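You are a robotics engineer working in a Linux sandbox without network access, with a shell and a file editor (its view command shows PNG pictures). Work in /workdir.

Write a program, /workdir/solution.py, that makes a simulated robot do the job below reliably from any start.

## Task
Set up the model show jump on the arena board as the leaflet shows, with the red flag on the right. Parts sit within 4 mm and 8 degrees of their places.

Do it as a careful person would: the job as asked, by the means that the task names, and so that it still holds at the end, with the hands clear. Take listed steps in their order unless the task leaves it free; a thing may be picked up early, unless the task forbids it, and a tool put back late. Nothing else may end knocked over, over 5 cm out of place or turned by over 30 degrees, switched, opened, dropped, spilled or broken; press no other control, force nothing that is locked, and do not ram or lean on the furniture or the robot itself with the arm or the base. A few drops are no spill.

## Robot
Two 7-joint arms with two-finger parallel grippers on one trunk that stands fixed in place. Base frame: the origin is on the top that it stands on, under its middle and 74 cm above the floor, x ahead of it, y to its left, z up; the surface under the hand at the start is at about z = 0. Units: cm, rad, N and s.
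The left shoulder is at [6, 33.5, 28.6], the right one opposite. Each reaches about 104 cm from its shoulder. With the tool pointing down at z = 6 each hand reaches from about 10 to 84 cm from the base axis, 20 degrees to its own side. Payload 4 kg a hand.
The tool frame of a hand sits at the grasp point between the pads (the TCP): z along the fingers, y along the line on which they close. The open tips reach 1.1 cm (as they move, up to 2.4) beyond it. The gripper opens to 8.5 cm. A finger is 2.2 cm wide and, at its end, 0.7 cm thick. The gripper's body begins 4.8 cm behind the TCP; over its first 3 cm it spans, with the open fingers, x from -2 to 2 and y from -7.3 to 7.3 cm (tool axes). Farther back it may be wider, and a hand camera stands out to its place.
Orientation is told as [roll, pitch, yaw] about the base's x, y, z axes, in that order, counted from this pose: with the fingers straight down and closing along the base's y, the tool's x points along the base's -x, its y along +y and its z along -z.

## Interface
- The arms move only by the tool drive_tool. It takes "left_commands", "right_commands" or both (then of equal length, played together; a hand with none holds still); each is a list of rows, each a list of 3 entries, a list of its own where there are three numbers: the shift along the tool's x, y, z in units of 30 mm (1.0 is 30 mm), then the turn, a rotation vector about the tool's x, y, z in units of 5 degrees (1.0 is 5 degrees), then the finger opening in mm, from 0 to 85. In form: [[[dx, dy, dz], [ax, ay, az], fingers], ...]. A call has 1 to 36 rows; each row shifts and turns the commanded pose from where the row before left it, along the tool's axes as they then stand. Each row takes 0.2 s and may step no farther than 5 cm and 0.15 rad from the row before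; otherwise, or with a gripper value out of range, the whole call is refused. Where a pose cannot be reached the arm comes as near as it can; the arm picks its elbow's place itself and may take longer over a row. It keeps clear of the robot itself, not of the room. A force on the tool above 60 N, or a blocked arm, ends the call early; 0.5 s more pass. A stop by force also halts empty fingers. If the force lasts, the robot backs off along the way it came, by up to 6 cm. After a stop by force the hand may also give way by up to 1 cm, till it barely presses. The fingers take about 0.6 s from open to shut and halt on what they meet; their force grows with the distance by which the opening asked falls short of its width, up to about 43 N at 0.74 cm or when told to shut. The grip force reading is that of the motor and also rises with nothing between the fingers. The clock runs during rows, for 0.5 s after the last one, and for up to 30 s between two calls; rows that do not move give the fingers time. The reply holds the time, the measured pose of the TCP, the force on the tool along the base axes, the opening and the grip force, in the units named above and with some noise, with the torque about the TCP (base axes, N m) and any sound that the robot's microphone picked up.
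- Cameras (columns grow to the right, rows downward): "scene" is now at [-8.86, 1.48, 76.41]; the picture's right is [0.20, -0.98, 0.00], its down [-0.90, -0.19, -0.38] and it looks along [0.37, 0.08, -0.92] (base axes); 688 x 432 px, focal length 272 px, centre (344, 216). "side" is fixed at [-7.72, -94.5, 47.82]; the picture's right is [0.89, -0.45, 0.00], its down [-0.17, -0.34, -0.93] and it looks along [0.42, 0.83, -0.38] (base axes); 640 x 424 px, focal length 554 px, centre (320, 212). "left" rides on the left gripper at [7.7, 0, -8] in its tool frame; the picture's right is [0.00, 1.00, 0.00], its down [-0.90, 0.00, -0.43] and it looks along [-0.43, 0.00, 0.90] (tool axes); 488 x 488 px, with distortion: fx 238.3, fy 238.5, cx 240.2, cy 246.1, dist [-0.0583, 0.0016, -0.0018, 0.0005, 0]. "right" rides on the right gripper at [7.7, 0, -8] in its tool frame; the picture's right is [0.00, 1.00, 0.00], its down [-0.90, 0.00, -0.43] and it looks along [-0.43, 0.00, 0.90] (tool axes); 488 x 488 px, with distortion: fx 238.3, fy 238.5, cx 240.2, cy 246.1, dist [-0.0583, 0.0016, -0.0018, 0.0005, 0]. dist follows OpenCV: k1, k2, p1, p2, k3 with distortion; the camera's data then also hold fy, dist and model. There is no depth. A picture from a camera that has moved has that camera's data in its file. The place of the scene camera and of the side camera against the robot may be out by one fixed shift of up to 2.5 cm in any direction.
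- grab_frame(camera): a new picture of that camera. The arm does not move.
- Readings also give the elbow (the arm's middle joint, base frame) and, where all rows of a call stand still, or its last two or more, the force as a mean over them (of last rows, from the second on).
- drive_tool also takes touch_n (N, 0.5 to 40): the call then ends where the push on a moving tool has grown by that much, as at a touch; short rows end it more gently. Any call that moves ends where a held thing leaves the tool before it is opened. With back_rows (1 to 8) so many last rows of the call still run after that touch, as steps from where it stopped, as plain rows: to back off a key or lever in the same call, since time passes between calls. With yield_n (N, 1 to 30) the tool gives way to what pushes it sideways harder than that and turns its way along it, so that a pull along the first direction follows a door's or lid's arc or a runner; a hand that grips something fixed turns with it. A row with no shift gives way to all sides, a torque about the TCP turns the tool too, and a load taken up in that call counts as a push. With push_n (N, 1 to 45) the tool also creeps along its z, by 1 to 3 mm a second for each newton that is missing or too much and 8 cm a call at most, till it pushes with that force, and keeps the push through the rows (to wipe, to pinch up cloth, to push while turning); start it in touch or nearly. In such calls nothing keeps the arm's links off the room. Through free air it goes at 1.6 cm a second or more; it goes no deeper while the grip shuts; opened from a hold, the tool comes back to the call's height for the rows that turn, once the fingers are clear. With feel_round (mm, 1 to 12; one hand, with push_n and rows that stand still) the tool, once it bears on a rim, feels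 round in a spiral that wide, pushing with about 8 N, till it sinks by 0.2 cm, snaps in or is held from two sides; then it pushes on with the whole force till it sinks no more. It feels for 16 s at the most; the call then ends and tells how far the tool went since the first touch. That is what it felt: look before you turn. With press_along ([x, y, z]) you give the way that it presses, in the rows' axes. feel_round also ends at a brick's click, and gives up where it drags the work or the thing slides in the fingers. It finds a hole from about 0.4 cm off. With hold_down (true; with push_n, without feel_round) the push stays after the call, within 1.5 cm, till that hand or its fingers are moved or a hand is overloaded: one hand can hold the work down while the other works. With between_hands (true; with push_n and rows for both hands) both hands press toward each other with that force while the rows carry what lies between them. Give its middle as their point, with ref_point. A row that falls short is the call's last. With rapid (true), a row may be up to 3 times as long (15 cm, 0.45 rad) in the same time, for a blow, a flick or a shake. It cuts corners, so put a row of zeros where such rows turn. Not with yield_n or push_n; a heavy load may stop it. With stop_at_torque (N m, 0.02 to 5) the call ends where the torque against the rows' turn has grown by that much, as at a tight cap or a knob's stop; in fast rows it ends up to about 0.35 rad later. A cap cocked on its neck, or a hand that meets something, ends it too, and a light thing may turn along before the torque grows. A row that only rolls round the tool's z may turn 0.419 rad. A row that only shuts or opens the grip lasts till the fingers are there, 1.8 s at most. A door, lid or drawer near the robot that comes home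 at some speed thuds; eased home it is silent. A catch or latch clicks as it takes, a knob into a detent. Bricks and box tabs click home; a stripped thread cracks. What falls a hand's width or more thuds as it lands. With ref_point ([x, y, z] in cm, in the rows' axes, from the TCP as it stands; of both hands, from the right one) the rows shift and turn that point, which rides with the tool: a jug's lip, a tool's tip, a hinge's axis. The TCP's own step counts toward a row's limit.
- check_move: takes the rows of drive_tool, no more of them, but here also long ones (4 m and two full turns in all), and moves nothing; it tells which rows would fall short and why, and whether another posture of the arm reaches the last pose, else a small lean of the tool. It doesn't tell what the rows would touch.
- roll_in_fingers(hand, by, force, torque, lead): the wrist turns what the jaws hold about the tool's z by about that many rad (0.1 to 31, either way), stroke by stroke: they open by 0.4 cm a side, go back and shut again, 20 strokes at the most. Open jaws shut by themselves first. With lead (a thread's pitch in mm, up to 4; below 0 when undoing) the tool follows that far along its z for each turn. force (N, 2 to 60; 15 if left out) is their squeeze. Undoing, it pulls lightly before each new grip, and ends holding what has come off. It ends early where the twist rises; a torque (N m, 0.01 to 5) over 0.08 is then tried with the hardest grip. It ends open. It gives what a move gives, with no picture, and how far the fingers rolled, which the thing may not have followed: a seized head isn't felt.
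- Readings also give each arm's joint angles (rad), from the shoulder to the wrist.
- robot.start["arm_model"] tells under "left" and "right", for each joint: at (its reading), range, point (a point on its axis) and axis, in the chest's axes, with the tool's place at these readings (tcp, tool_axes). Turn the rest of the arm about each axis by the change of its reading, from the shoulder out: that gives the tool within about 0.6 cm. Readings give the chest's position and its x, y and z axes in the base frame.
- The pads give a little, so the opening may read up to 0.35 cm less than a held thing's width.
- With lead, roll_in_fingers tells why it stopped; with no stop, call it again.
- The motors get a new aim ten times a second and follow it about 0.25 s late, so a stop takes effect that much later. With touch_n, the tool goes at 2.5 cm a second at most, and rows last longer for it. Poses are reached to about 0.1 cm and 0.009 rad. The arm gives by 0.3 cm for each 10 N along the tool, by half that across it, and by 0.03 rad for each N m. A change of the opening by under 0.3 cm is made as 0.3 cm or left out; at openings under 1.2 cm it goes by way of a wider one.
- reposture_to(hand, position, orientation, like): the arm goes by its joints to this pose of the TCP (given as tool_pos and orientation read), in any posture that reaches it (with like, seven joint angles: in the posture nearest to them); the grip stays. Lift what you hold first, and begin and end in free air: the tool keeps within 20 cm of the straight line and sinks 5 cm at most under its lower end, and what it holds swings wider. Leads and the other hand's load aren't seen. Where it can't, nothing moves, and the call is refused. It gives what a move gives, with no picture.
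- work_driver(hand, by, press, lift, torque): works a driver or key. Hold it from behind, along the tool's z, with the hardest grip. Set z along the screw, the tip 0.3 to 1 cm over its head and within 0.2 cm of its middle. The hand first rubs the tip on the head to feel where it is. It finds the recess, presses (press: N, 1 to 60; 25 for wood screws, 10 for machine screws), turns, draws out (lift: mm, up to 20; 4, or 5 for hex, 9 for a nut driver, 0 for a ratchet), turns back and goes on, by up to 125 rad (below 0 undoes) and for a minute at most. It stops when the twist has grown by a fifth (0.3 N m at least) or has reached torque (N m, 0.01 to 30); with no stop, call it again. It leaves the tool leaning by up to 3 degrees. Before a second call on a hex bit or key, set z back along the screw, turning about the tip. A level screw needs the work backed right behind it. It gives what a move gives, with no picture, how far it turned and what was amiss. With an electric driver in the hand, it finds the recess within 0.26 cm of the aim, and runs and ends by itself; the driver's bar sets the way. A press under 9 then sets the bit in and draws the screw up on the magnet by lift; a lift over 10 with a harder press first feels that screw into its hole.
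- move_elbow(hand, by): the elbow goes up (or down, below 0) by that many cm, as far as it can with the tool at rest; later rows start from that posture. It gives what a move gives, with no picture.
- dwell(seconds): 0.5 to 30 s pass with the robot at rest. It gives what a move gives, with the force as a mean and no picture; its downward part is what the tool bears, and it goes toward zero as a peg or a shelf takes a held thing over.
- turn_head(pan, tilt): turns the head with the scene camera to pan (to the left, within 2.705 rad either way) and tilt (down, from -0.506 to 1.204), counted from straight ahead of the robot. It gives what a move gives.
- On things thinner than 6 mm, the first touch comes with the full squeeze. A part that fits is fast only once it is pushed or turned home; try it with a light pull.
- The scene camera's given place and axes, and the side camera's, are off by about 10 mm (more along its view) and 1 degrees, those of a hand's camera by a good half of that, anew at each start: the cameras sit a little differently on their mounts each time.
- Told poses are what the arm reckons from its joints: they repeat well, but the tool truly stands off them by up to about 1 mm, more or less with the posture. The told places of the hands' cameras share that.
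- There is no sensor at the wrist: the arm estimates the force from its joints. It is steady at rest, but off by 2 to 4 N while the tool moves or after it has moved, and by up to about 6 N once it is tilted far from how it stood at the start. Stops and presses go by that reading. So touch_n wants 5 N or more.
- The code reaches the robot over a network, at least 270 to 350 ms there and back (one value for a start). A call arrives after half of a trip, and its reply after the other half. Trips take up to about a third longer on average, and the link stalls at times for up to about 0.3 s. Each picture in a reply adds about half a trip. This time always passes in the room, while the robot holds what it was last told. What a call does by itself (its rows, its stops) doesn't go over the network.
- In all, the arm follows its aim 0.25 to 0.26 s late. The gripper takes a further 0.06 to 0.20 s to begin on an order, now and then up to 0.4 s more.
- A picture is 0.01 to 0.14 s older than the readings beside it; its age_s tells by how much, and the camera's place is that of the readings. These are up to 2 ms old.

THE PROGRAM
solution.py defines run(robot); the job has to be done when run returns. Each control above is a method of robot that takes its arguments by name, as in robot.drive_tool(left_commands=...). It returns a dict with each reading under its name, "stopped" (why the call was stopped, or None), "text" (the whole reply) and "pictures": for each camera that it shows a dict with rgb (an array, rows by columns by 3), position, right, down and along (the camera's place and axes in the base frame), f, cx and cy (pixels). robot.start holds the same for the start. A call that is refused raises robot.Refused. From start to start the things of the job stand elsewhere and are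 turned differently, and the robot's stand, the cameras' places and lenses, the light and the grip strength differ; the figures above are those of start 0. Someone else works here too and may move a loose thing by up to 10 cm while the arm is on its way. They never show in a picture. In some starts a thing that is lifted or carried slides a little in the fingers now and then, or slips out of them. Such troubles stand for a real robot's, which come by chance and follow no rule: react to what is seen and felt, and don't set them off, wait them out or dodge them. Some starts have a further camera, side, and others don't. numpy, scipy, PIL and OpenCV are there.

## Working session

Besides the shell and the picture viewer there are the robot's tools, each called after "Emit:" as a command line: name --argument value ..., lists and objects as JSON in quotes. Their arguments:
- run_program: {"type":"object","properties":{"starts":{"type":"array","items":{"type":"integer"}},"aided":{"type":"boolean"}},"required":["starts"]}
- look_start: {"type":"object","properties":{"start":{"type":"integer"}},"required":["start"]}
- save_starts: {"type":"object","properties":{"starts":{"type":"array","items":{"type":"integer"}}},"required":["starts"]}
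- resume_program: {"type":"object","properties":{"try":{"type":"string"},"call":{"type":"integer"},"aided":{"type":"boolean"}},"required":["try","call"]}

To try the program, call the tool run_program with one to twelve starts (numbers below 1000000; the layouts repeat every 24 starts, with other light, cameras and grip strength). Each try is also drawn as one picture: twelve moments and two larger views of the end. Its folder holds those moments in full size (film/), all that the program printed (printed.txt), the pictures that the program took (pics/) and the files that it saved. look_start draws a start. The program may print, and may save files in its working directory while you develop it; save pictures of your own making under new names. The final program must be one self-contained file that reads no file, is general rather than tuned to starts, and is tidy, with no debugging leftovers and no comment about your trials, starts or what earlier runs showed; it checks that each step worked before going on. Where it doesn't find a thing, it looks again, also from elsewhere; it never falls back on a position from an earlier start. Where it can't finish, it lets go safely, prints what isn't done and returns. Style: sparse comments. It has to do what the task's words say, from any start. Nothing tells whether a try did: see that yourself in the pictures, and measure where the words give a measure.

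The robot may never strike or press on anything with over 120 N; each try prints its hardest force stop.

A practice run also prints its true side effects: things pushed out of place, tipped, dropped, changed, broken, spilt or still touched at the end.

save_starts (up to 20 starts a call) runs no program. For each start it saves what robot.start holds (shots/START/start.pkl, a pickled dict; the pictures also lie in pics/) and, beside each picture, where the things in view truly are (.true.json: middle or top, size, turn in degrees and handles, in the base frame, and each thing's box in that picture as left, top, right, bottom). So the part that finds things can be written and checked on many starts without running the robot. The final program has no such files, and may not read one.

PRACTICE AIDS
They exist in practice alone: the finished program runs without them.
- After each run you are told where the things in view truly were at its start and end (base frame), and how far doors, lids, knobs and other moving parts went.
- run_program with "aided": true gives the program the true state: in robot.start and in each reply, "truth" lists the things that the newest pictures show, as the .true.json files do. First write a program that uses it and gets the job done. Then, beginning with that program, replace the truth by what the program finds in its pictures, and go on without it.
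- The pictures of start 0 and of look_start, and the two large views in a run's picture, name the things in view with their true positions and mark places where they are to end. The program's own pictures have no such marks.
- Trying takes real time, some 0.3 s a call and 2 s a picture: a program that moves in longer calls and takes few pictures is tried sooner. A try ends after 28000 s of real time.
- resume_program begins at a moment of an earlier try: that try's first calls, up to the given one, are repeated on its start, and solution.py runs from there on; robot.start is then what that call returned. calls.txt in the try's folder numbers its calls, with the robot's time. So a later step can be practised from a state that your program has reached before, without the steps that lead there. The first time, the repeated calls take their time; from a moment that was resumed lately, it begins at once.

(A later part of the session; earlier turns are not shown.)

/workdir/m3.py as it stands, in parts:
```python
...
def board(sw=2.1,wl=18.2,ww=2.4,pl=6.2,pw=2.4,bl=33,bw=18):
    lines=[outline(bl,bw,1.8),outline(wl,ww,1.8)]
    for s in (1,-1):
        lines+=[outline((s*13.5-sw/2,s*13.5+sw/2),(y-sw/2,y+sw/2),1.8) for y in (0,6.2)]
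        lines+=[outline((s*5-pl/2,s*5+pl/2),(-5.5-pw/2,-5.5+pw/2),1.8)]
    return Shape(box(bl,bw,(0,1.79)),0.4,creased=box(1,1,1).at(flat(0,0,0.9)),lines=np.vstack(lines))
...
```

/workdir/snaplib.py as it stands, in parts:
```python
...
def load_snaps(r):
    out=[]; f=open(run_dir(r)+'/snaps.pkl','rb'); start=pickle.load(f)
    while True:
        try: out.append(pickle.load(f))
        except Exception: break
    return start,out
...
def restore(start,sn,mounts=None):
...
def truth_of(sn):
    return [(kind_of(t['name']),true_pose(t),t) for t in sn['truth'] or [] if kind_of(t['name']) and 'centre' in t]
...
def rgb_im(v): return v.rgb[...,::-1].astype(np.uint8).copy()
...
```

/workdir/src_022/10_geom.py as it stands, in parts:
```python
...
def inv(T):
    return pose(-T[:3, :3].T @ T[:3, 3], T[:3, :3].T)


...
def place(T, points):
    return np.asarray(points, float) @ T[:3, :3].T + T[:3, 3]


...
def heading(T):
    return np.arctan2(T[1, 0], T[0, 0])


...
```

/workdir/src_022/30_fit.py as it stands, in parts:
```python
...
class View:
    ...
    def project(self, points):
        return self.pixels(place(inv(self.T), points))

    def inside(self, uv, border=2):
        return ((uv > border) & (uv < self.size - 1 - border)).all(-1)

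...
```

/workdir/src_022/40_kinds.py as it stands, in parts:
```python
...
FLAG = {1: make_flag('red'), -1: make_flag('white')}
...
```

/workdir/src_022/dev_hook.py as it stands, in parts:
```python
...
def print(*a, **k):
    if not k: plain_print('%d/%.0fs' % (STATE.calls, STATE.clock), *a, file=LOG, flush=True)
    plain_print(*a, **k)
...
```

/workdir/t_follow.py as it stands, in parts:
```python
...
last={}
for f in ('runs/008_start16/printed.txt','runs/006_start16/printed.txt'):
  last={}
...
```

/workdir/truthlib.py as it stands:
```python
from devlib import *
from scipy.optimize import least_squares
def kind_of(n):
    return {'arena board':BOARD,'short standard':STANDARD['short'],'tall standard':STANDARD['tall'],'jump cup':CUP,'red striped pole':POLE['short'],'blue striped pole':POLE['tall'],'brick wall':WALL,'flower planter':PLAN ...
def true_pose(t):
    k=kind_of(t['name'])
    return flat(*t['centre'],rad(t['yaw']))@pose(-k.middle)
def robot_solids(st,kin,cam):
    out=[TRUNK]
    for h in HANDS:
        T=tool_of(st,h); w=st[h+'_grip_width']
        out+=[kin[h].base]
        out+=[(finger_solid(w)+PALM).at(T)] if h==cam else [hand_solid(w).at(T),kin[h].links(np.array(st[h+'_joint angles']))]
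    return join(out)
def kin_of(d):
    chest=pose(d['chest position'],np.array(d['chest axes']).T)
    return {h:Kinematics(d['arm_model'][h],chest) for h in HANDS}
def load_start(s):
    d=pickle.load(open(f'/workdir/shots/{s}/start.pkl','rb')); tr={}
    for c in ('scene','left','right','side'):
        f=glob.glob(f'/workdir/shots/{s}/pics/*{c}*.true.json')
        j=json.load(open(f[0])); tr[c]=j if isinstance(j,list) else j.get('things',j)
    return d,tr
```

```bash
cd /workdir && cat src/60_motion.py; cat src/dev_drop.py src/dev_resume.py; cat fdrop2.py fk.sh
```

```text
# ---------------------------------------------------------------- moving an arm

SWINGS = np.array([0, 0.4, -0.4, 0.8, -0.8])
FOLDED = np.array([-0.35, 0, 2.1, 0, 1.7])
OVER_LOW_PARTS, OVER_ALL_PARTS = 8.0, 19.0


def line(A, B, step):
    count = int(max(1, np.ceil(apart(A, B) / step), np.ceil(angle(A, B) / 0.12)))
    return [between(A, B, (i + 1) / count) for i in range(count)]


def swept(solid, poses):
    return join([solid.at(T) for T in poses])


class Space:
    """What an arm keeps clear of: the things on the bench, fixtures with their margins, and on its way a floor."""

    def __init__(self, kin, things, fixtures, floor):
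        self.kin, self.things, self.fixtures, self.floor = kin, things, fixtures, floor
        self.column = fixtures + kin.base.grown(0.8)

    def arm_gap(self, q):
        """The least room that the links have at rows of joint angles, beyond what they should."""
        ends, t = self.kin.bones(q), np.linspace(0, 1, 10)[:, None]
        points = ends[:, :-1, None] * (1 - t) + ends[:, 1:, None] * t
        radii = np.broadcast_to(LINK_RADII[:, None], points.shape[:-1]).ravel()
        tools = self.kin.chain(q)[0]
        upper_arm = (points[:, 0] - tools[:, None, :3, 3]) @ tools[:, :3, :3]
        points = points.reshape(-1, 3)
        return min((self.fixtures.distance(points) - radii).min(), (self.things.distance(points) - radii).min() - 2,
                   (points[:, 2] - radii).min() - 3, HAND_BODY.distance(upper_arm.reshape(-1, 3)).min() - LINK_RADII[0] - 1)

    def arm_fits(self, q, room, slack=0.0):
        return self.kin.room(q).min() >= room and self.arm_gap(q) >= slack

    def postures(self, poses):
        """Joint angles that reach all the poses, for each swing of the elbow that does; the best first."""
        q, room = self.kin.solve(np.tile(poses, (len(SWINGS), 1, 1)), np.repeat(SWINGS, len(poses)))
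        q, room = q.reshape(len(SWINGS), -1, 7), room.reshape(len(SWINGS), -1).min(1)
        costs = 0.5 * np.abs(SWINGS) + 4 * np.maximum(0.4 - room, 0) + 5 * np.maximum(np.abs(q[:, 0, 0]) - 2.1, 0)
        for i in np.argsort(costs):
            if room[i] > 0.12 and np.ptp(q[i], axis=0).max() < 1.6 and self.arm_fits(q[i], 0.12):
                yield q[i], costs[i]

    def joint_line(self, a, b, step):
        tools = self.kin.chain(np.linspace(a, b, 9))[0]
        count = max(max(apart(A, B) / step, angle(A, B) / 0.125) for A, B in zip(tools, tools[1:]))
        return np.linspace(a, b, 2 + int(max(8 * count, np.abs(b - a).max() / 0.14)))[1:]

    def detour(self, ups, downs, clear, trail):
        """Grows ways from both ends, through random and earlier postures, till two meet; gives their ends and the stops."""
        along, fold, spread = CHANCE.uniform([0, -0.5, 0.05], [1, 2, 0.6], (900, 3)).T[..., None]
        stops = ups[0].q + along * (downs[0].q - ups[0].q)
        stops[:, 1:6] += np.clip(fold, 0, 1) * (FOLDED - stops[:, 1:6])
        stops += CHANCE.normal(0, spread * [1, 0.7, 1, 0.7, 1, 0.7, 2])
        trees = [[(end, [end.q]) for end in ends] for ends in (ups, downs)]
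        for stop in filter(lambda stop: clear(stop, stop), [*stops[:60], *trail[::-1], *stops[60:]]):
            tries = [sorted(tree, key=lambda way: np.linalg.norm(way[1][-1] - stop))[:2] + tree[-1:] for tree in trees]
            ways = [first(way for way in some if clear(way[1][-1], stop)) for some in tries]
            if all(ways):
                return ways[0][0], ways[1][0], ways[0][1] + [stop] + ways[1][1][::-1]
            for tree, way in zip(trees, ways):
                tree += [(way[0], way[1] + [stop])] if way else []

    def route(self, q, start, q_goal, goal, solid, step, trail):
        """A way in three parts: poses up, legs of joint angles across, and poses down.

        An arm that is too stretched to rise above the floor climbs on its way.
        """
        slack = min(0, solid.at(start).gap(self.column, 0), self.arm_gap(q[None])) - 0.1
        steepest = max(-0.7, start[2, 2], goal[2, 2]) + 0.1

        def rise(q, T, height, beside, above=2):
            lift = height - lowest(solid.at(T))
            poses = line(T, shifted(T, lift * Z), step) if lift > 0.3 else []
            if poses:
                rows, hands = self.kin.follow(q, poses), swept(solid, poses)
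                if hands.gap(self.column, 0) < slack or hands.gap(self.things, 1) < beside or not self.arm_fits(rows, 0.03, slack):
                    return None
                q, T = rows[-1], poses[-1]
            return SimpleNamespace(poses=poses, q=q, T=T) if solid.at(T).gap(self.things, 2) >= above else None

        def clear(a, b):
            rows = self.joint_line(a, b, step)
            tools = self.kin.chain(rows)[0]
            if tools[:, 2, 2].max() > steepest or not self.arm_fits(rows, 0.03, slack):
                return False
            hands = swept(solid, tools)
            lows = hands.corners()[..., 2].reshape(len(tools), -1).min(1)
            slope = lowest(solid.at(ups[0].T)) + 0.3 * np.linalg.norm((tools - ups[0].T)[:, :3, 3], axis=1)
            return (lows > np.minimum(self.floor, slope)).all() and hands.gap(self.things, 2) >= 2 and hands.gap(self.column, 0) >= slack

        levels = [(rise(q, start, h, -np.inf), rise(q_goal, goal, h, 0.5)) for h in np.arange(self.floor + 1, 36, 3)]
        ups, downs = ([end for end in ends if end] for ends in zip(*levels))
        ups = ups or [first(rise(q, start, h, -np.inf, -np.inf) for h in np.arange(35, -9, -1.5))]
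        way = first((up, down, [up.q, down.q]) for up, down in levels if up and down and clear(up.q, down.q))
        way = way or downs and self.detour(ups, downs, clear, trail)
        if way:
            up, down, stops = way
            return up.poses, [self.joint_line(a, b, step) for a, b in zip(stops, stops[1:])], down.poses[::-1] + [goal]


class Arm:
    """One arm: what it was last told, what it reads and what it holds."""

    def __init__(self, robot, name):
        start = robot.start
        self.robot, self.name = robot, name
        self.kin = Kinematics(start['arm_model'][name], pose(start['chest position'], np.array(start['chest axes']).T))
        self.read(start)
        self.aim, self.opening, self.mount = self.tool, min(self.width, 8.5), np.eye(4)
        self.load = self.hold = self.rest = self.bound_for = None
        self.bumps, self.trail = 0, []

    def read(self, reply):
        R = Rotation.from_euler('xyz', reply[self.name + '_orientation']).as_matrix() @ DOWN
        self.tool = pose(reply[self.name + '_tool_pos'], R)
        self.q = np.array(reply[self.name + '_joint angles'])
        self.width = reply[self.name + '_grip_width']
        self.force = np.array(reply[self.name + '_contact_force'])

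    def body(self):
        return join([self.kin.base, self.kin.links(self.q), hand_solid(self.width).at(self.tool)])

    def carried(self):
        hand = hand_solid(self.width)
        return hand + self.load.kind.solid.at(self.hold) if self.load else hand

    def call(self, control, may_stop=False, **arguments):
        try:
            reply = getattr(self.robot, control)(**arguments)
        except self.robot.Refused as refusal:
            raise Trouble(f'{control} was refused: {refusal}')
        self.read(reply)
        if reply['stopped']:
            self.aim = pose(self.tool[:3, 3], self.aim[:3, :3])
        astray = apart(self.aim, self.tool) > 0.25 or angle(self.aim, self.tool) > rad(0.8)
        self.aim = between(self.aim, self.tool, 1.0 if astray else 0.3)
        if self.load and self.width < self.opening + 0.25:
            raise Trouble(f'the {self.load.kind.name} slipped out of the fingers')
        if reply['stopped'] and not may_stop:
            self.bumps += 1
            raise (Trouble if self.bumps < 3 else Halt)(f"the {self.name} arm {reply['stopped']}")
        return bool(reply['stopped'])

    def drive(self, poses, **options):
        """Runs rows through the poses; tells whether a touch ended them."""
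        for i in range(0, len(poses), 36):
            batch = poses[i:i + 36]
            steps = [inv(A) @ B for A, B in zip([self.aim] + batch, batch)]
            rows = [[(S[:3, 3] / 3).tolist(), (rotvec(S[:3, :3]) / rad(5)).tolist(), float(10 * self.opening)] for S in steps]
            self.aim = batch[-1]
            if self.call('drive_tool', bool(options), **{self.name + '_commands': rows}, **options):
                return True
            if not options and (apart(self.tool, batch[-1]) > 1 or angle(self.tool, batch[-1]) > rad(4)):
                raise Trouble(f'the {self.name} arm fell short')
        return False

    def move(self, T, step=3.0, **options):
        return self.drive(line(self.aim, T, step), **options)

    def set_fingers(self, opening):
        self.opening = float(np.clip(opening, 0, 8.5))
        self.drive([self.aim] * 3)

    def reposture(self, like):
        self.aim = T = self.kin.chain(like[None])[0][0]
        turn = Rotation.from_matrix(T[:3, :3] @ DOWN).as_euler('xyz')
        self.call('reposture_to', hand=self.name, position=T[:3, 3].tolist(), orientation=turn.tolist(), like=like.tolist())

    def travel(self, goal, space, onward=()):
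        """Goes to a pose by a clear way, arriving in a posture that can go on to the onward poses."""
        solid, step = self.carried(), 3.2 if self.load else 4.5
        self.bound_for = onward[0] if onward else goal
        for q, _ in itertools.islice(space.postures(np.array([goal, *onward])), 2):
            way = space.route(self.q, self.aim, q[0], goal, solid, step, self.trail)
            if way:
                break
        else:
            raise Trouble(f'no clear way for the {self.name} arm')
        up, legs, down = way
        stops = [q for leg in legs for q in leg[::-6][::-1]]
        self.trail = self.trail[-60:] + [legs[0][0], *stops]
        poses = up + up[-1:] + list(self.kin.chain(np.vstack(legs))[0]) + down
        ahead = [T for A, B in zip([goal, *onward], onward) for T in line(A, B, 3)]
        tracked = self.kin.follow(self.q, poses + ahead)
        slack = min(0, space.arm_gap(self.q[None])) - 0.1
        room = min(0.1, self.kin.room(self.q[None])[0] - 0.03)
        if abs(tracked[-1, 2]) < 1.1 and space.arm_fits(tracked, room, slack):
            self.drive(poses)
            return
        self.drive(up)
        for q in stops:
            self.reposture(q)
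        self.drive(down)


# ---- development only: lets parts fall on the way, to practise picking them up again
MAX_CLOCK = 3200
DROP = SimpleNamespace(rng=np.random.default_rng(int(time.time())), done={}, p=0.6, each=1, most=12,
                       kinds=['planter', 'cup', 'red flag', 'white flag'])
plain_call = Arm.call
def call(self, control, may_stop=False, **kw):
    key = self.name + '_commands'
    name = self.load and self.load.kind.name
    frames = [f.name for f in traceback.extract_stack()]
    if (name in DROP.kinds and key in kw and 'travel' in frames and 'fit_in' in frames and len(kw[key]) > 3 and DROP.done.get(name, 0) < DROP.each + (name == 'cup')
            and sum(DROP.done.values()) < DROP.most and DROP.rng.random() < DROP.p):
        DROP.done[name] = DROP.done.get(name, 0) + 1
        n = int(DROP.rng.integers(1, max(2, min(28, int(0.8 * len(kw[key]))))))
        rows = kw[key][:n + 2]
        rows = rows[:n] + [[r[0], r[1], min(85, r[2] + 16)] for r in rows[n:]]
        rows += [[[0, 0, 0], [0, 0, 0], rows[-1][2]]] * 2 + [[[0, 0, 0], [0, 0, 0], rows[0][2]]] * 3
        note('DROP', name, 'row', n, 'of', len(kw[key]))
        kw[key] = rows
    return plain_call(self, control, may_stop, **kw)
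Arm.call = call


# ---- development only: goes on from a recorded state
MAX_CLOCK = 4500
RESUME = ('/workdir/runs/024_start65/snaps.pkl', 113)
def run(robot):
    f = open(RESUME[0], 'rb'); start = pickle.load(f)
    for _ in range(RESUME[1] + 1): sn = pickle.load(f)
    pickle.dump(start, SNAP)
    rec = Recorder(robot); rec.start = dict(start, **{k: v for k, v in robot.start.items() if k != 'pictures'})
    KINDS = {k.name: k for k in KIT}
    def survey(job):
        w = job.world
        w.board, w.house, w.leaflet, w.unseen = sn['board'], sn['house'], sn['leaflet'], sn['unseen']; w.stands = [Solid(*s) for s in sn['stands']]
        w.loose = [Thing(KINDS[k], T, e, lead=l, rough=r) for (k, T, e, d), l, r in zip(sn['loose'], sn['leads'], sn['rough'])]
        for s in w.slots: s.filled = s.name in sn['filled']
        w.fallen = {KINDS[k] for k in sn['fallen']}; job.scene_mount = sn['scene_mount']; job.margin = sn['margin']
        for a in job.arms:
            d = sn['arms'][a.name]
            for k in ('aim', 'opening', 'mount'): setattr(a, k, d[k])
            job.choose_rest(a)
            if sn['busy'] == a.name: job.busy = a
        job.look_over_all()
    Job.survey = survey
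    plain_run(rec)
"""Planner test: a part lies somewhere on the board; with uncovering."""
from fake import *
def scenario(n,seed,kindname):
    rng=np.random.default_rng(1000*n+seed); f,job=make(n); w=job.world; job.busy=job.arms[0]
    for a in job.arms: job.park(a)
    cand=[i for i,s in enumerate(w.slots) if i>2 and (kindname is None or kindname in s.kind.name)]
    i=int(rng.choice(cand)); kind=w.slots[i].kind
    for s in w.slots[:i]:
        s.filled=True; ts=[t for t in w.loose if t.kind is s.kind]
        if ts: w.remove(ts[0])
    ts=[t for t in w.loose if t.kind is kind]
    if not ts: return None
    for s in w.slots[i+1:]:
        if s.kind is kind and len(ts)>1: s.filled=True; w.remove(ts.pop())
    w.remove(ts[0])
    for _ in range(2000):
        p=place(w.board,[rng.uniform(-15.5,15.5),rng.uniform(-8,8),0]); R=kind.rests[rng.integers(len(kind.rests))]
        if kind in STANDARD.values(): R=kind.rests[1]
        T=flat(p[0],p[1],0,rng.uniform(0,6.3))@kind.resting(R,BOARD_TOP+0.02)
        if kind.solid.at(T).gap(w.things()+w.fixtures(0)+job.arms[0].kin.base+job.arms[1].kin.base,1)>=0: break
    else: return None
    w.loose.append(Thing(kind,T,0.1)); return f,job,kind,T,i
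def trial(n,seed,kindname=None):
    sc=scenario(n,seed,kindname)
    if not sc: return
    f,job,kind,T,i=sc; w=job.world; log=[]; t0=time.time(); ok=False
    for it in range(12):
        slots=first([s for s in step if not s.filled] for step in w.steps)
        if not slots or w.slots.index(slots[0])>i and slots[0].kind is not kind: ok=True; break
        try:
            things=[t for t in w.loose if t.kind is slots[0].kind]
            plan=job.choose(things,slots)
            if plan is None:
                t=things[0]; T0=t.T
                if job.drag_clear(t): log.append('DRAG%.0f'%apart(T0,t.T)); continue
                plan=first(map(job.uncovering,things))
            if plan is None: raise Trouble('no way')
            log.append('%s%s%s:%s%.0f'%('OFF-' if plan.thing.slot else '','' if plan.thing.kind is kind else plan.thing.kind.name,'' if plan.goal.kind else '>S%.0f'%plan.goal.T[2,2],plan.arm.name[0],np.degrees(np.arccos(-plan.grasp.tool[2,2]))))
            if plan.thing.slot: plan.thing.slot.filled=False; w.loose.append(plan.thing)
            carry(f,job,plan,log)
        except Trouble as e:
            log.append('TROUBLE %s'%e); break
    print(n,seed,'ok  ' if ok else 'FAIL',kind.name,'up',T[2,:3].round(0)+0,place(inv(w.board),place(T,kind.middle))[:2].round(),'cpu %.0f'%(time.time()-t0),' '.join(log),flush=True)
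if __name__=='__main__':
    seeds=range(int(sys.argv[1]),int(sys.argv[2])); kn=sys.argv[3] if len(sys.argv)>3 else None
    for seed in seeds:
        for n in range(24): trial(n,seed,kn)
export OMP_NUM_THREADS=1 OPENBLAS_NUM_THREADS=1; (timeout 570 python fake.py 0 1 2 3 4 5 6 7 8 9 10 11 > v/f1.txt 2>&1 &  timeout 570 python fake.py 12 13 14 15 16 17 18 19 20 21 22 23 > v/f2.txt 2>&1; wait); cat v/f1.txt v/f2.txt
```

```bash
cd /workdir && for r in 031 036 037 038; do grep -H "slipped out" runs/${r}_start*/printed.txt | sed 's/runs\///; s/\/printed.txt//' | cut -c1-110; done; cat snaplib.py | head -70; python -c "import mujoco" 2>&1 | tail -1
```

```text
031_start1110:Trying again: the cup slipped out of the fingers.
036_start1207:Trying again: the planter slipped out of the fingers.
038_start1306:Trying again: the short standard slipped out of the fingers.
038_start1307:Trying again: the short standard slipped out of the fingers.
038_start1307:Trying again: the tall standard slipped out of the fingers.
038_start1307:Trying again: the white flag slipped out of the fingers.
038_start1308:Trying again: the planter slipped out of the fingers.
038_start1308:Trying again: the red flag slipped out of the fingers.
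038_start1308:Trying again: the white flag slipped out of the fingers.
038_start1310:Trying again: the red flag slipped out of the fingers.
from truthlib import *
KINDS={k.name:k for k in KIT}
def run_dir(r): return sorted(glob.glob('/workdir/runs/%03d_*'%r))[0] if isinstance(r,int) else r
def load_snaps(r):
    out=[]; f=open(run_dir(r)+'/snaps.pkl','rb'); start=pickle.load(f)
    while True:
        try: out.append(pickle.load(f))
        except Exception: break
    return start,out
class Stub:
    class Refused(Exception): pass
    def __init__(s,start,sn): s.start=start; s.sn=sn
    def grab_frame(s,camera):
        pic=dict(s.sn['pic']); pic['rgb']=cv2.imdecode(pic['rgb'],-1); return {'pictures':{camera:pic}}
def restore(start,sn,mounts=None):
    job=Job(Stub(start,sn)); w=job.world
    w.board,w.house,w.leaflet,w.unseen=sn['board'],sn['house'],sn['leaflet'],sn['unseen']; w.stands=[Solid(*s) for s in sn['stands']]
    w.loose=[Thing(KINDS[k],T,e) for k,T,e,d in sn['loose']]
    for t,l in zip(w.loose,sn['loose']): t.doubt=l[3]
    for s in w.slots: s.filled=s.name in sn['filled']
    w.fallen={KINDS[k] for k in sn['fallen']}; job.scene_mount=(mounts or sn)['scene_mount']; job.margin=sn['margin']
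    for a in job.arms:
        d=sn['arms'][a.name]
        for k in ('tool','aim','q','width','opening','mount','hold'): setattr(a,k,d[k])
        if mounts: a.mount=mounts['arms'][a.name]['mount']
        a.load=d['load'] and Thing(KINDS[d['load']],np.eye(4),0)
        if w.house is not None: job.choose_rest(a)
        if sn['busy']==a.name: job.busy=a
    arm=None if sn['cam']=='scene' else job.arms[sn['cam']=='right']
    return job,arm,job.look(arm)
def truth_of(sn):
    return [(kind_of(t['name']),true_pose(t),t) for t in sn['truth'] or [] if kind_of(t['name']) and 'centre' in t]
def maps_im(v):
    pal=np.array([(0,0,255),(0,200,0),(255,0,0),(255,255,255),(0,0,0),(90,160,190),(60,120,170)],float)
    c=v.colours[...,:7]; im=(c@pal)/np.maximum(c.sum(2,keepdims=True),1)
    im[~v.clear]=im[~v.clear]*0.5+np.array([100,0,100])*0.5
    return im.astype(np.uint8)
def rgb_im(v): return v.rgb[...,::-1].astype(np.uint8).copy()
def fitsize(im,w,h):
    k=min(w/im.shape[1],h/im.shape[0]); r=cv2.resize(im,None,fx=k,fy=k,interpolation=cv2.INTER_AREA if k<1 else cv2.INTER_CUBIC)[:h,:w]
    o=np.zeros((h,w,3),np.uint8); o[:r.shape[0],:r.shape[1]]=r; return o
def draw(im,v,items,col=(255,255,0)):
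    for k,T in items:
        for u in shown_edges(v,k.shape,inv(v.T)@T,None)[1]: im[int(round(u[1])),int(round(u[0]))]=col
    return im
```

```bash
cd /workdir && cat src/10_geom.py | sed -n 1,190p; cat src/20_arm.py | sed -n 1,50p; cat fake.py
```

```text
"""Builds the model show jump on the arena board, in the leaflet's order. Units: cm, rad, N."""
import itertools
from contextlib import suppress
from functools import cache, partial
from types import SimpleNamespace

import cv2
import numpy as np
from scipy.optimize import least_squares
from scipy.spatial.transform import Rotation

X, Y, Z = np.eye(3)
DOWN = np.diag([-1.0, 1.0, -1.0])
HANDS = ('left', 'right')
CHANCE = np.random.default_rng(0)
rad = np.radians


class Trouble(Exception):
    """A step didn't work; the caller may look again and retry."""


class Halt(Exception):
    """Going on would do no good."""


class Unfound(Halt):
    """A part is nowhere to be seen."""


def first(options):
    return next(filter(None, options), None)


# ---------------------------------------------------------------- geometry

def pose(p=(0, 0, 0), R=np.eye(3)):
    T = np.eye(4)
    T[:3, :3], T[:3, 3] = R, p
    return T


def spin(vector):
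    return Rotation.from_rotvec(vector).as_matrix()


def flat(x, y, z=0.0, yaw=0.0):
    return pose((x, y, z), spin(Z * yaw))


def inv(T):
    return pose(-T[:3, :3].T @ T[:3, 3], T[:3, :3].T)


def shifted(T, by):
    return pose(T[:3, 3] + by, T[:3, :3])


def place(T, points):
    return np.asarray(points, float) @ T[:3, :3].T + T[:3, 3]


def rotvec(R):
    return Rotation.from_matrix(R).as_rotvec()


def angle(A, B):
    return np.linalg.norm(rotvec(A[:3, :3].T @ B[:3, :3]))


def apart(A, B):
    return np.linalg.norm(A[:3, 3] - B[:3, 3])


def heading(T):
    return np.arctan2(T[1, 0], T[0, 0])


def unit(v):
    return v / np.maximum(np.linalg.norm(v, axis=-1, keepdims=True), 1e-12)


def between(A, B, t):
    turn = rotvec(A[:3, :3].T @ B[:3, :3])
    return pose(A[:3, 3] + t * (B[:3, 3] - A[:3, 3]), A[:3, :3] @ spin(turn * t))


CORNERS = np.array(list(itertools.product((-1.0, 1.0), repeat=3)))


class Solid:
    """A union of boxes, each with a centre, axes and half sizes."""

    def __init__(self, c, R, h):
        self.c, self.R, self.h = c, R, h

    def __add__(self, other):
        return join([self, other])

    def at(self, T):
        return Solid(place(T, self.c), T[:3, :3] @ self.R, self.h)

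    def grown(self, by):
        return Solid(self.c, self.R, self.h + by)

    def first(self):
        return Solid(self.c[:1], self.R[:1], self.h[:1])

    def corners(self):
        return self.c[:, None] + np.einsum('kij,knj->kni', self.R, CORNERS * self.h[:, None])

    def local(self, points):
        return np.einsum('nki,kij->nkj', points[:, None] - self.c, self.R)

    def holds(self, points):
        return (np.abs(self.local(points)) <= self.h).all(2).any(1)

    def distance(self, points):
        return np.linalg.norm(np.maximum(np.abs(self.local(points)) - self.h, 0), axis=2).min(1)

    def crossings(self, eye, points):
        """For the line from the eye to each point: the shares of it at which it enters each slab and leaves each box."""
        start = self.local(eye[None])
        way = self.local(points) - start
        way[np.abs(way) < 1e-9] = 1e-9
        a, b = (-self.h - start) / way, (self.h - start) / way
        return np.minimum(a, b), np.maximum(a, b).min(2)

    def hides(self, eye, points, slack=0.04):
        """Whether the sight line from the eye to each point passes through a box."""
        enter, leave = self.crossings(eye, points)
        depth = np.minimum(leave, 1) - np.maximum(enter.max(2), 0)
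        return (depth * np.linalg.norm(points - eye, axis=1)[:, None] > slack).any(1)

    def cast(self, eye, ways):
        """For rays from the eye: whether each hits, where, and the normal there."""
        enter, leave = self.crossings(eye, eye + ways)
        depth = np.where(enter.max(2) < leave, enter.max(2), 1e6)
        rays, nearest = np.arange(len(ways)), depth.argmin(1)
        depth = depth[rays, nearest]
        return depth < 1e6, eye + depth[:, None] * ways, self.R[nearest, :, enter[rays, nearest].argmax(1)]

    def gap(self, other, far=6.0):
        """A lower bound on the distance to another solid; below 0 where they overlap."""
        d = other.c - self.c[:, None]
        reach = np.linalg.norm(self.h, axis=1)[:, None] + np.linalg.norm(other.h, axis=1)
        i, j = np.nonzero(np.linalg.norm(d, axis=2) < reach + far)
        if not len(i):
            return far
        A, B = self.R[i].transpose(0, 2, 1), other.R[j].transpose(0, 2, 1)
        axes = np.concatenate([A, B, np.cross(A[:, :, None], B[:, None]).reshape(-1, 9, 3)], 1)
        axes = unit(axes)
        gaps = (np.abs(axes @ d[i, j][..., None]) - np.abs(axes @ self.R[i]) @ self.h[i][..., None]
                - np.abs(axes @ other.R[j]) @ other.h[j][..., None])[..., 0]
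        gaps[np.linalg.norm(axes, axis=2) < 0.5] = -np.inf
        return min(far, gaps.max(1).min())


def join(solids):
    return Solid(*(np.concatenate([getattr(s, key) for s in solids]) for key in 'cRh'))


def lowest(solid):
    return solid.corners()[..., 2].min()


def box(x, y, z):
    """A box from its spans; a single number is a width about 0."""
    spans = np.array([(-s / 2, s / 2) if np.isscalar(s) else sorted(s) for s in (x, y, z)], float)
    return Solid(spans.mean(1)[None], np.eye(3)[None], np.ptp(spans, axis=1)[None] / 2)


def beam(a, b, width, depth=None, side=X):
    a, b = np.asarray(a, float), np.asarray(b, float)
    z = unit(b - a)
    y = np.cross(z, side)
    y = unit(y if np.linalg.norm(y) > 1e-3 else np.cross(z, Y))
    return box(width, depth or width, np.linalg.norm(b - a)).at(
        pose((a + b) / 2, np.column_stack([np.cross(y, z), y, z])))


def drum(radius, z, x=0.0, y=0.0):
    return join([box(2 * radius, 0.83 * radius, z).at(flat(x, y, 0, k * np.pi / 4)) for k in range(4)])


def rod(a, b, radius):
    along = beam(a, b, 1)
    return drum(radius, 2 * along.h[0, 2] + 1.6 * radius).at(pose(along.c[0], along.R[0]))


# ---------------------------------------------------------------- the robot's shape and reach

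def tip_reach(opening):
    """How far the finger tips stand beyond the TCP at an opening."""
    return np.sqrt(5.715 ** 2 - (opening / 2 - 0.59) ** 2) - 3.30


def finger_solid(opening):
    tip, inner, boxes = tip_reach(opening), opening / 2, []
    for s in (1, -1):
        boxes += [box(2.2, (s * inner, s * (inner + 0.7)), (tip - 3.75, tip)),
                  box(2.0, (s * (inner + 0.6), s * (inner + 1.35)), (tip - 4.2, tip - 0.4)),
                  box(2.9, (s * (inner + 0.05), s * (inner + 3.0)), (tip - 5.6, tip - 3.9)),
                  beam((0, s * (inner + 2.5), tip - 4.5),
                       (0, s * (5.5 + 0.13 * opening), -6.8 - 0.2 * opening), 3.2, 1.6),
                  beam((0, s * (inner + 0.7), tip - 5.2), (0, s * 1.3, -8.6), 3.9, 1.3)]
    return join(boxes)


PALM = box(4.0, 5.0, (-6.5, -4.8)) + box(4.2, 11.0, (-9.6, -6.3))
HAND_BODY = join([PALM, drum(3.8, (-22.0, -8.8)), box((-5.7, -3.0), 3.4, (-11.9, -8.1)),
                  box((3.5, 6.8), 1.8, (-12.7, -10.0)), box((6.3, 10.0), 3.0, (-11.7, -7.9)),
                  box((3.0, 8.3), 9.6, (-16.8, -14.3))])
TRUNK = join([drum(5.1, (0, 5.5)), drum(3.8, (5.5, 9.5)), box((-7, 7.6), 5.2, (9.0, 11.7)),
              drum(3.8, (9.0, 13.0), x=-8.0), beam((0, 0, 11), (-16.2, 0, 78), 3.4, 4.4)])
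LINK_RADII = np.array([5.2, 5.0, 4.1])
CAMERA_AT, CAMERA_ALONG = np.array([7.7, 0, -8]), np.array([-0.433, 0, 0.901])


def hand_solid(opening):
    return finger_solid(opening) + HAND_BODY


def turns(axis, angles):
    return Rotation.from_rotvec(np.outer(angles, axis)).as_matrix()


class Kinematics:
    """One arm's joints, from the model that the robot gives."""

    def __init__(self, model, chest):
        self.at, self.range = np.array(model['at']), np.array(model['range'])
        self.points = place(chest, model['point'])
        self.axes = unit(np.array(model['axis']) @ chest[:3, :3].T)
        axes = Rotation.from_matrix(np.array(model['tool_axes']).T).as_matrix()
        self.tool = chest @ pose(model['tcp'], axes)
        tool, points, axes = (a[0] for a in self.chain(np.zeros((1, 7))))
        self.signs = np.sign(axes[np.arange(7), [2, 1, 2, 1, 2, 1, 2]])
"""Kinematic stand-in: tests planning and routes with the true layout."""
from truthlib import *
import truthlib, devlib
SM=pickle.load(open('/workdir/startmounts.pkl','rb'))
class Fake:
    class Refused(Exception): pass
    def __init__(s,n):
        s.start,s.tr=load_start(n); s.kin=kin_of(s.start); s.st={k:v for k,v in s.start.items() if k!='pictures'}
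        s.T={h:tool_of(s.st,h) for h in HANDS}; s.clock=0; s.nrep=0; s.job=None; s.minroom=9
    def put(s,h,T,q):
        s.T[h]=T; s.st[h+'_tool_pos']=T[:3,3].tolist(); s.st[h+'_orientation']=Rotation.from_matrix(T[:3,:3]@DOWN).as_euler('xyz').tolist(); s.st[h+'_joint angles']=q.tolist()
    def drive_tool(s,**kw):
        h='left' if 'left_commands' in kw else 'right'; rows=kw[h+'_commands']; assert 1<=len(rows)<=36
        T=s.T[h]; P=[]
        for d,a,g in rows:
            assert np.linalg.norm(d)*3<=5.0 and np.linalg.norm(a)*rad(5)<=0.15,(d,a)
            T=T@pose(np.array(d)*3,spin(np.array(a)*rad(5))); P.append(T)
        q=s.kin[h].follow(np.array(s.st[h+'_joint angles']),P); r=s.kin[h].room(q).min(); s.minroom=min(s.minroom,r)
        s.put(h,T,q[-1]); s.clock+=0.2*len(rows)+0.9
        s.st[h+'_grip_width']=max(g/10,s.width.get(h,0)); s.st['stopped']='touch' if kw.get('touch_n')==5 else None
        return s.st
    width={}
    def reposture_to(s,hand,position,orientation,like):
        s.clock+=1+np.abs(np.array(like)-s.st[hand+'_joint angles']).max()/0.33; s.nrep+=1
        s.put(hand,pose(position,Rotation.from_euler('xyz',orientation).as_matrix()@DOWN),np.array(like)); return s.st
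def layout(f,n):
    things={}
    for c in f.tr:
        for t in f.tr[c]:
            if 'centre' in t and kind_of(t['name']): things[(t['name'],tuple(np.round(t['centre'],0)))]=t
    return [(kind_of(t['name']),true_pose(t)) for t in things.values()]
def make(n):
    f=Fake(n); f.width={}; job=Job(f); w=job.world
    for k,T in layout(f,n):
        if k is BOARD: w.board=T
        else:
            if k not in POLE.values() and k not in STANDARD.values(): T[2,3]=0
            w.loose.append(Thing(k,T,0.1))
    v=View(f.start['pictures']['scene'],SM[n,'scene']); v.robot=robot_solids(f.start,f.kin,'scene').grown(0.6)
    w.see_room(v); job.overview=v
    job.margin=1.2
    for a in job.arms: job.choose_rest(a)
    return f,job
def carry(f,job,plan,log):
    arm,tool=plan.arm,plan.grasp.tool; w=job.world
    job.use(arm); arm.opening=max(plan.opening,5)
    arm.travel(backed_off(tool),job.space(arm),[tool]+lift_poses(tool))
    f.width[arm.name]=plan.grasp.width; job.study=lambda a,t,h: h; job.take(plan)
    g=plan.goal; t=g.T@plan.turn@inv(arm.hold)
    arm.travel(shifted(t,g.hover*Z),job.space(arm),[t]); arm.move(t)
    kind=arm.load.kind; arm.width=plan.grasp.width
    job.let_go(arm); f.width[arm.name]=0
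    if g.kind: g.filled=True
    else: w.loose.append(Thing(kind,g.T@plan.turn,0.1))
def test(n,verbose=False):
    f,job=make(n); w=job.world; log=[]; t00=time.time()
    job.busy=job.arms[0]
    for a in job.arms: job.park(a)
    log.append('rest %s'%[a.rest.T[:2,3].round() for a in job.arms][1])
    for it in range(40):
        slots=next(filter(None,([s for s in st if not s.filled] for st in w.steps)),None)
        if slots is None: break
        t0=time.time()
        try:
            plan=job.choose([t for t in w.loose if t.kind is slots[0].kind],slots)
            if plan is None: raise Trouble('no way')
            tilt=np.degrees(np.arccos(-plan.grasp.tool[2,2]))
            tag='%s%s:%s%.0f'%(plan.thing.kind.name.split()[-1][:4],'' if plan.goal.kind else '>STAGE',plan.arm.name[0],tilt)+('(c%.1f)'%plan.cost if plan.cost>3 else '')
            log.append(tag); r0=f.nrep
            carry(f,job,plan,log)
            if f.nrep>r0: log[-1]+='*'
            if time.time()-t0>6: log[-1]+='[%.0fs]'%(time.time()-t0)
        except Trouble as e:
            log.append('TROUBLE %s'%e); break
    print(n,'done' if slots is None else 'FAIL','sim %.0f cpu %.0f room %.2f'%(f.clock,time.time()-t00,f.minroom),' '.join(log),flush=True)
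    return f,job
if __name__=='__main__':
    for n in (map(int,sys.argv[1:]) if sys.argv[1:] else range(24)): test(n)
```

```bash
cd /workdir && export OMP_NUM_THREADS=1 && cat > w1.py <<'EOF'
from snaplib import *
start,S=load_snaps('/workdir/runs/038_start1307')
for i in (123,126,len(S)-1):
    sn=S[i]; job,arm,v=restore(start,sn); w=job.world
    tr=[(k,T) for k,T,t in truth_of(sn) if k is FLAG[-1]]
    print(i,sn['cam'],[ (t.kind.name,(inv(w.board)@t.T).round(2)[:3].tolist()) for t in w.loose])
    for k,T in tr: print('  true',(inv(w.board)@T).round(2)[:3].tolist())
print('leaflet in board',(inv(w.board)@w.leaflet).round(1)[:3].tolist(), 'board',w.board[:3,3].round(),np.degrees(heading(w.board)))
EOF
python w1.py; cat truthlib.py | head -40
```

```text
123 left [('white flag', [[0.63, -0.18, -0.75, 18.0], [0.77, 0.15, 0.62, -11.06], [-0.0, -0.97, 0.23, 1.06]])]
  true [[0.63, -0.78, 0.0, 12.8], [0.78, 0.63, 0.0, -9.96], [0.0, 0.0, 1.0, -1.3]]
126 left [('white flag', [[0.61, -0.0, -0.79, 15.03], [0.79, 0.0, 0.61, -11.63], [0.0, -1.0, 0.0, 1.04]])]
  true [[0.63, -0.78, 0.0, 12.8], [0.78, 0.63, 0.0, -9.96], [0.0, 0.0, 1.0, -1.3]]
130 left [('white flag', [[0.67, -0.0, -0.74, 15.58], [0.74, 0.0, 0.67, -12.07], [0.0, -1.0, 0.0, 1.04]])]
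  true [[0.63, -0.78, 0.0, 12.8], [0.78, 0.63, 0.0, -9.96], [0.0, 0.0, 1.0, -1.3]]
leaflet in board [[-0.2, 1.0, 0.0, 24.1], [-1.0, -0.2, 0.0, 6.0], [0.0, -0.0, 1.0, -0.0]] board [32. 11.  0.] 8.029220787852124
from devlib import *
from scipy.optimize import least_squares
def kind_of(n):
    return {'arena board':BOARD,'short standard':STANDARD['short'],'tall standard':STANDARD['tall'],'jump cup':CUP,'red striped pole':POLE['short'],'blue striped pole':POLE['tall'],'brick wall':WALL,'flower planter':PLANTER,'white flag':FLAG[-1],'red flag':FLAG[1]}.get(n)
def true_pose(t):
    k=kind_of(t['name'])
    return flat(*t['centre'],rad(t['yaw']))@pose(-k.middle)
def robot_solids(st,kin,cam):
    out=[TRUNK]
    for h in HANDS:
        T=tool_of(st,h); w=st[h+'_grip_width']
        out+=[kin[h].base]
        out+=[(finger_solid(w)+PALM).at(T)] if h==cam else [hand_solid(w).at(T),kin[h].links(np.array(st[h+'_joint angles']))]
    return join(out)
def kin_of(d):
    chest=pose(d['chest position'],np.array(d['chest axes']).T)
    return {h:Kinematics(d['arm_model'][h],chest) for h in HANDS}
def load_start(s):
    d=pickle.load(open(f'/workdir/shots/{s}/start.pkl','rb')); tr={}
    for c in ('scene','left','right','side'):
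        f=glob.glob(f'/workdir/shots/{s}/pics/*{c}*.true.json')
        j=json.load(open(f[0])); tr[c]=j if isinstance(j,list) else j.get('things',j)
    return d,tr
```

```bash
cd /workdir && export OMP_NUM_THREADS=1 && cat > w2.py <<'EOF'
from snaplib import *
start,S=load_snaps('/workdir/runs/038_start1307')
ims=[]
for i in range(121,len(S)):
    sn=S[i]; job,arm,v=restore(start,sn); w=job.world
    ts=[t for t in w.loose if t.kind is FLAG[-1]]
    for k,T,t in truth_of(sn):
        if k is FLAG[-1] and i==123: print(t)
    p=place(w.board,(13,-10,1.5)); uv=v.project(p[None])[0]
    if not v.inside(uv[None],10)[0]: continue
    im=rgb_im(v); u,vv=int(uv[0]),int(uv[1]); r=55
    im=cv2.copyMakeBorder(im,r,r,r,r,0)[vv:vv+2*r,u:u+2*r]
    im=cv2.resize(im,(330,330),interpolation=cv2.INTER_CUBIC); cv2.putText(im,str(i),(5,20),0,0.7,(0,0,255),2); ims.append(im)
ims=ims[:8]+[np.zeros_like(ims[0])]*(8-len(ims[:8]))
cv2.imwrite('v/w2.png',np.vstack([np.hstack(ims[:4]),np.hstack(ims[4:])]))
EOF
python w2.py; grep -v "drive\|repos" runs/038_start1307/log.txt | tail -40 | cut -c1-220
```

```text
{'name': 'white flag', 'centre': [46.8, 4.0, 1.7], 'size': [4.0, 2.1, 6.0], 'yaw': 59.0, 'tilt': 77, 'foot_top_z': [0.0, 3.4]}
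370/943s choose None (4.8s)
370/943s drag_clear (False, 'white flag', '[48.99  1.67  1.31] y58.8 t90.0') (3.4s)
370/943s Trying again: no way to take the white flag.
372/957s PIC 124 left search>look_at>look_from
372/957s observe ('lack', [], [('white flag', '[48.52  1.96  1.04] y58.3 t90.0', 0.18, 1.0)]) (0.4s)
372/957s choose None (5.0s)
372/957s drag_clear (False, 'white flag', '[48.52  1.96  1.04] y58.3 t90.0') (4.5s)
372/957s Trying again: no way to take the white flag.
374/971s PIC 125 left search>look_at>look_from
374/971s observe ('lack', [], [('white flag', '[48.74  1.81  1.04] y60.4 t90.0', 0.18, 1.0)]) (0.4s)
374/971s choose None (4.9s)
374/971s drag_clear (False, 'white flag', '[48.74  1.81  1.04] y60.4 t90.0') (4.3s)
374/971s Trying again: no way to take the white flag.
376/986s PIC 126 left search>look_at>look_from
376/986s observe ('lack', [], [('white flag', '[48.91  1.69  1.04] y53.7 t90.0', 0.19, 1.0)]) (0.4s)
376/986s choose None (4.8s)
376/986s drag_clear (False, 'white flag', '[48.91  1.69  1.04] y53.7 t90.0') (5.1s)
376/986s Trying again: no way to take the white flag.
378/1000s PIC 127 left search>look_at>look_from
378/1000s observe ('lack', [], [('white flag', '[48.95  1.78  1.04] y59.5 t90.0', 0.19, 1.0)]) (0.4s)
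378/1000s choose None (4.8s)
378/1000s drag_clear (False, 'white flag', '[48.95  1.78  1.04] y59.5 t90.0') (4.5s)
378/1000s Trying again: no way to take the white flag.
380/1017s PIC 128 left search>look_at>look_from
380/1017s observe ('lack', [], [('white flag', '[49.04  1.49  1.04] y61.2 t90.0', 0.19, 1.0)]) (0.4s)
380/1017s choose None (4.6s)
380/1017s drag_clear (False, 'white flag', '[49.04  1.49  1.04] y61.2 t90.0') (5.1s)
380/1017s Trying again: no way to take the white flag.
382/1036s PIC 129 left search>look_at>look_from
382/1036s observe ('lack', [], [('white flag', '[49.35  1.45  1.04] y55.6 t90.0', 0.24, 1.0)]) (0.4s)
382/1036s choose None (4.9s)
382/1036s drag_clear (False, 'white flag', '[49.35  1.45  1.04] y55.6 t90.0') (5.3s)
382/1036s Trying again: no way to take the white flag.
385/1059s PIC 130 left search>look_at>look_from
385/1059s observe ('lack', [], [('white flag', '[49.2   1.2   1.04] y56.7 t90.0', 0.2, 1.0)]) (0.5s)
385/1059s choose None (4.8s)
385/1059s drag_clear (False, 'white flag', '[49.2   1.2   1.04] y56.7 t90.0') (5.8s)
385/1059s Stopping: no way to take the white flag.
390/1084s Not done: the white flag.
390/1084s sim 1084 s, real 1182 s, 131 pictures
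```

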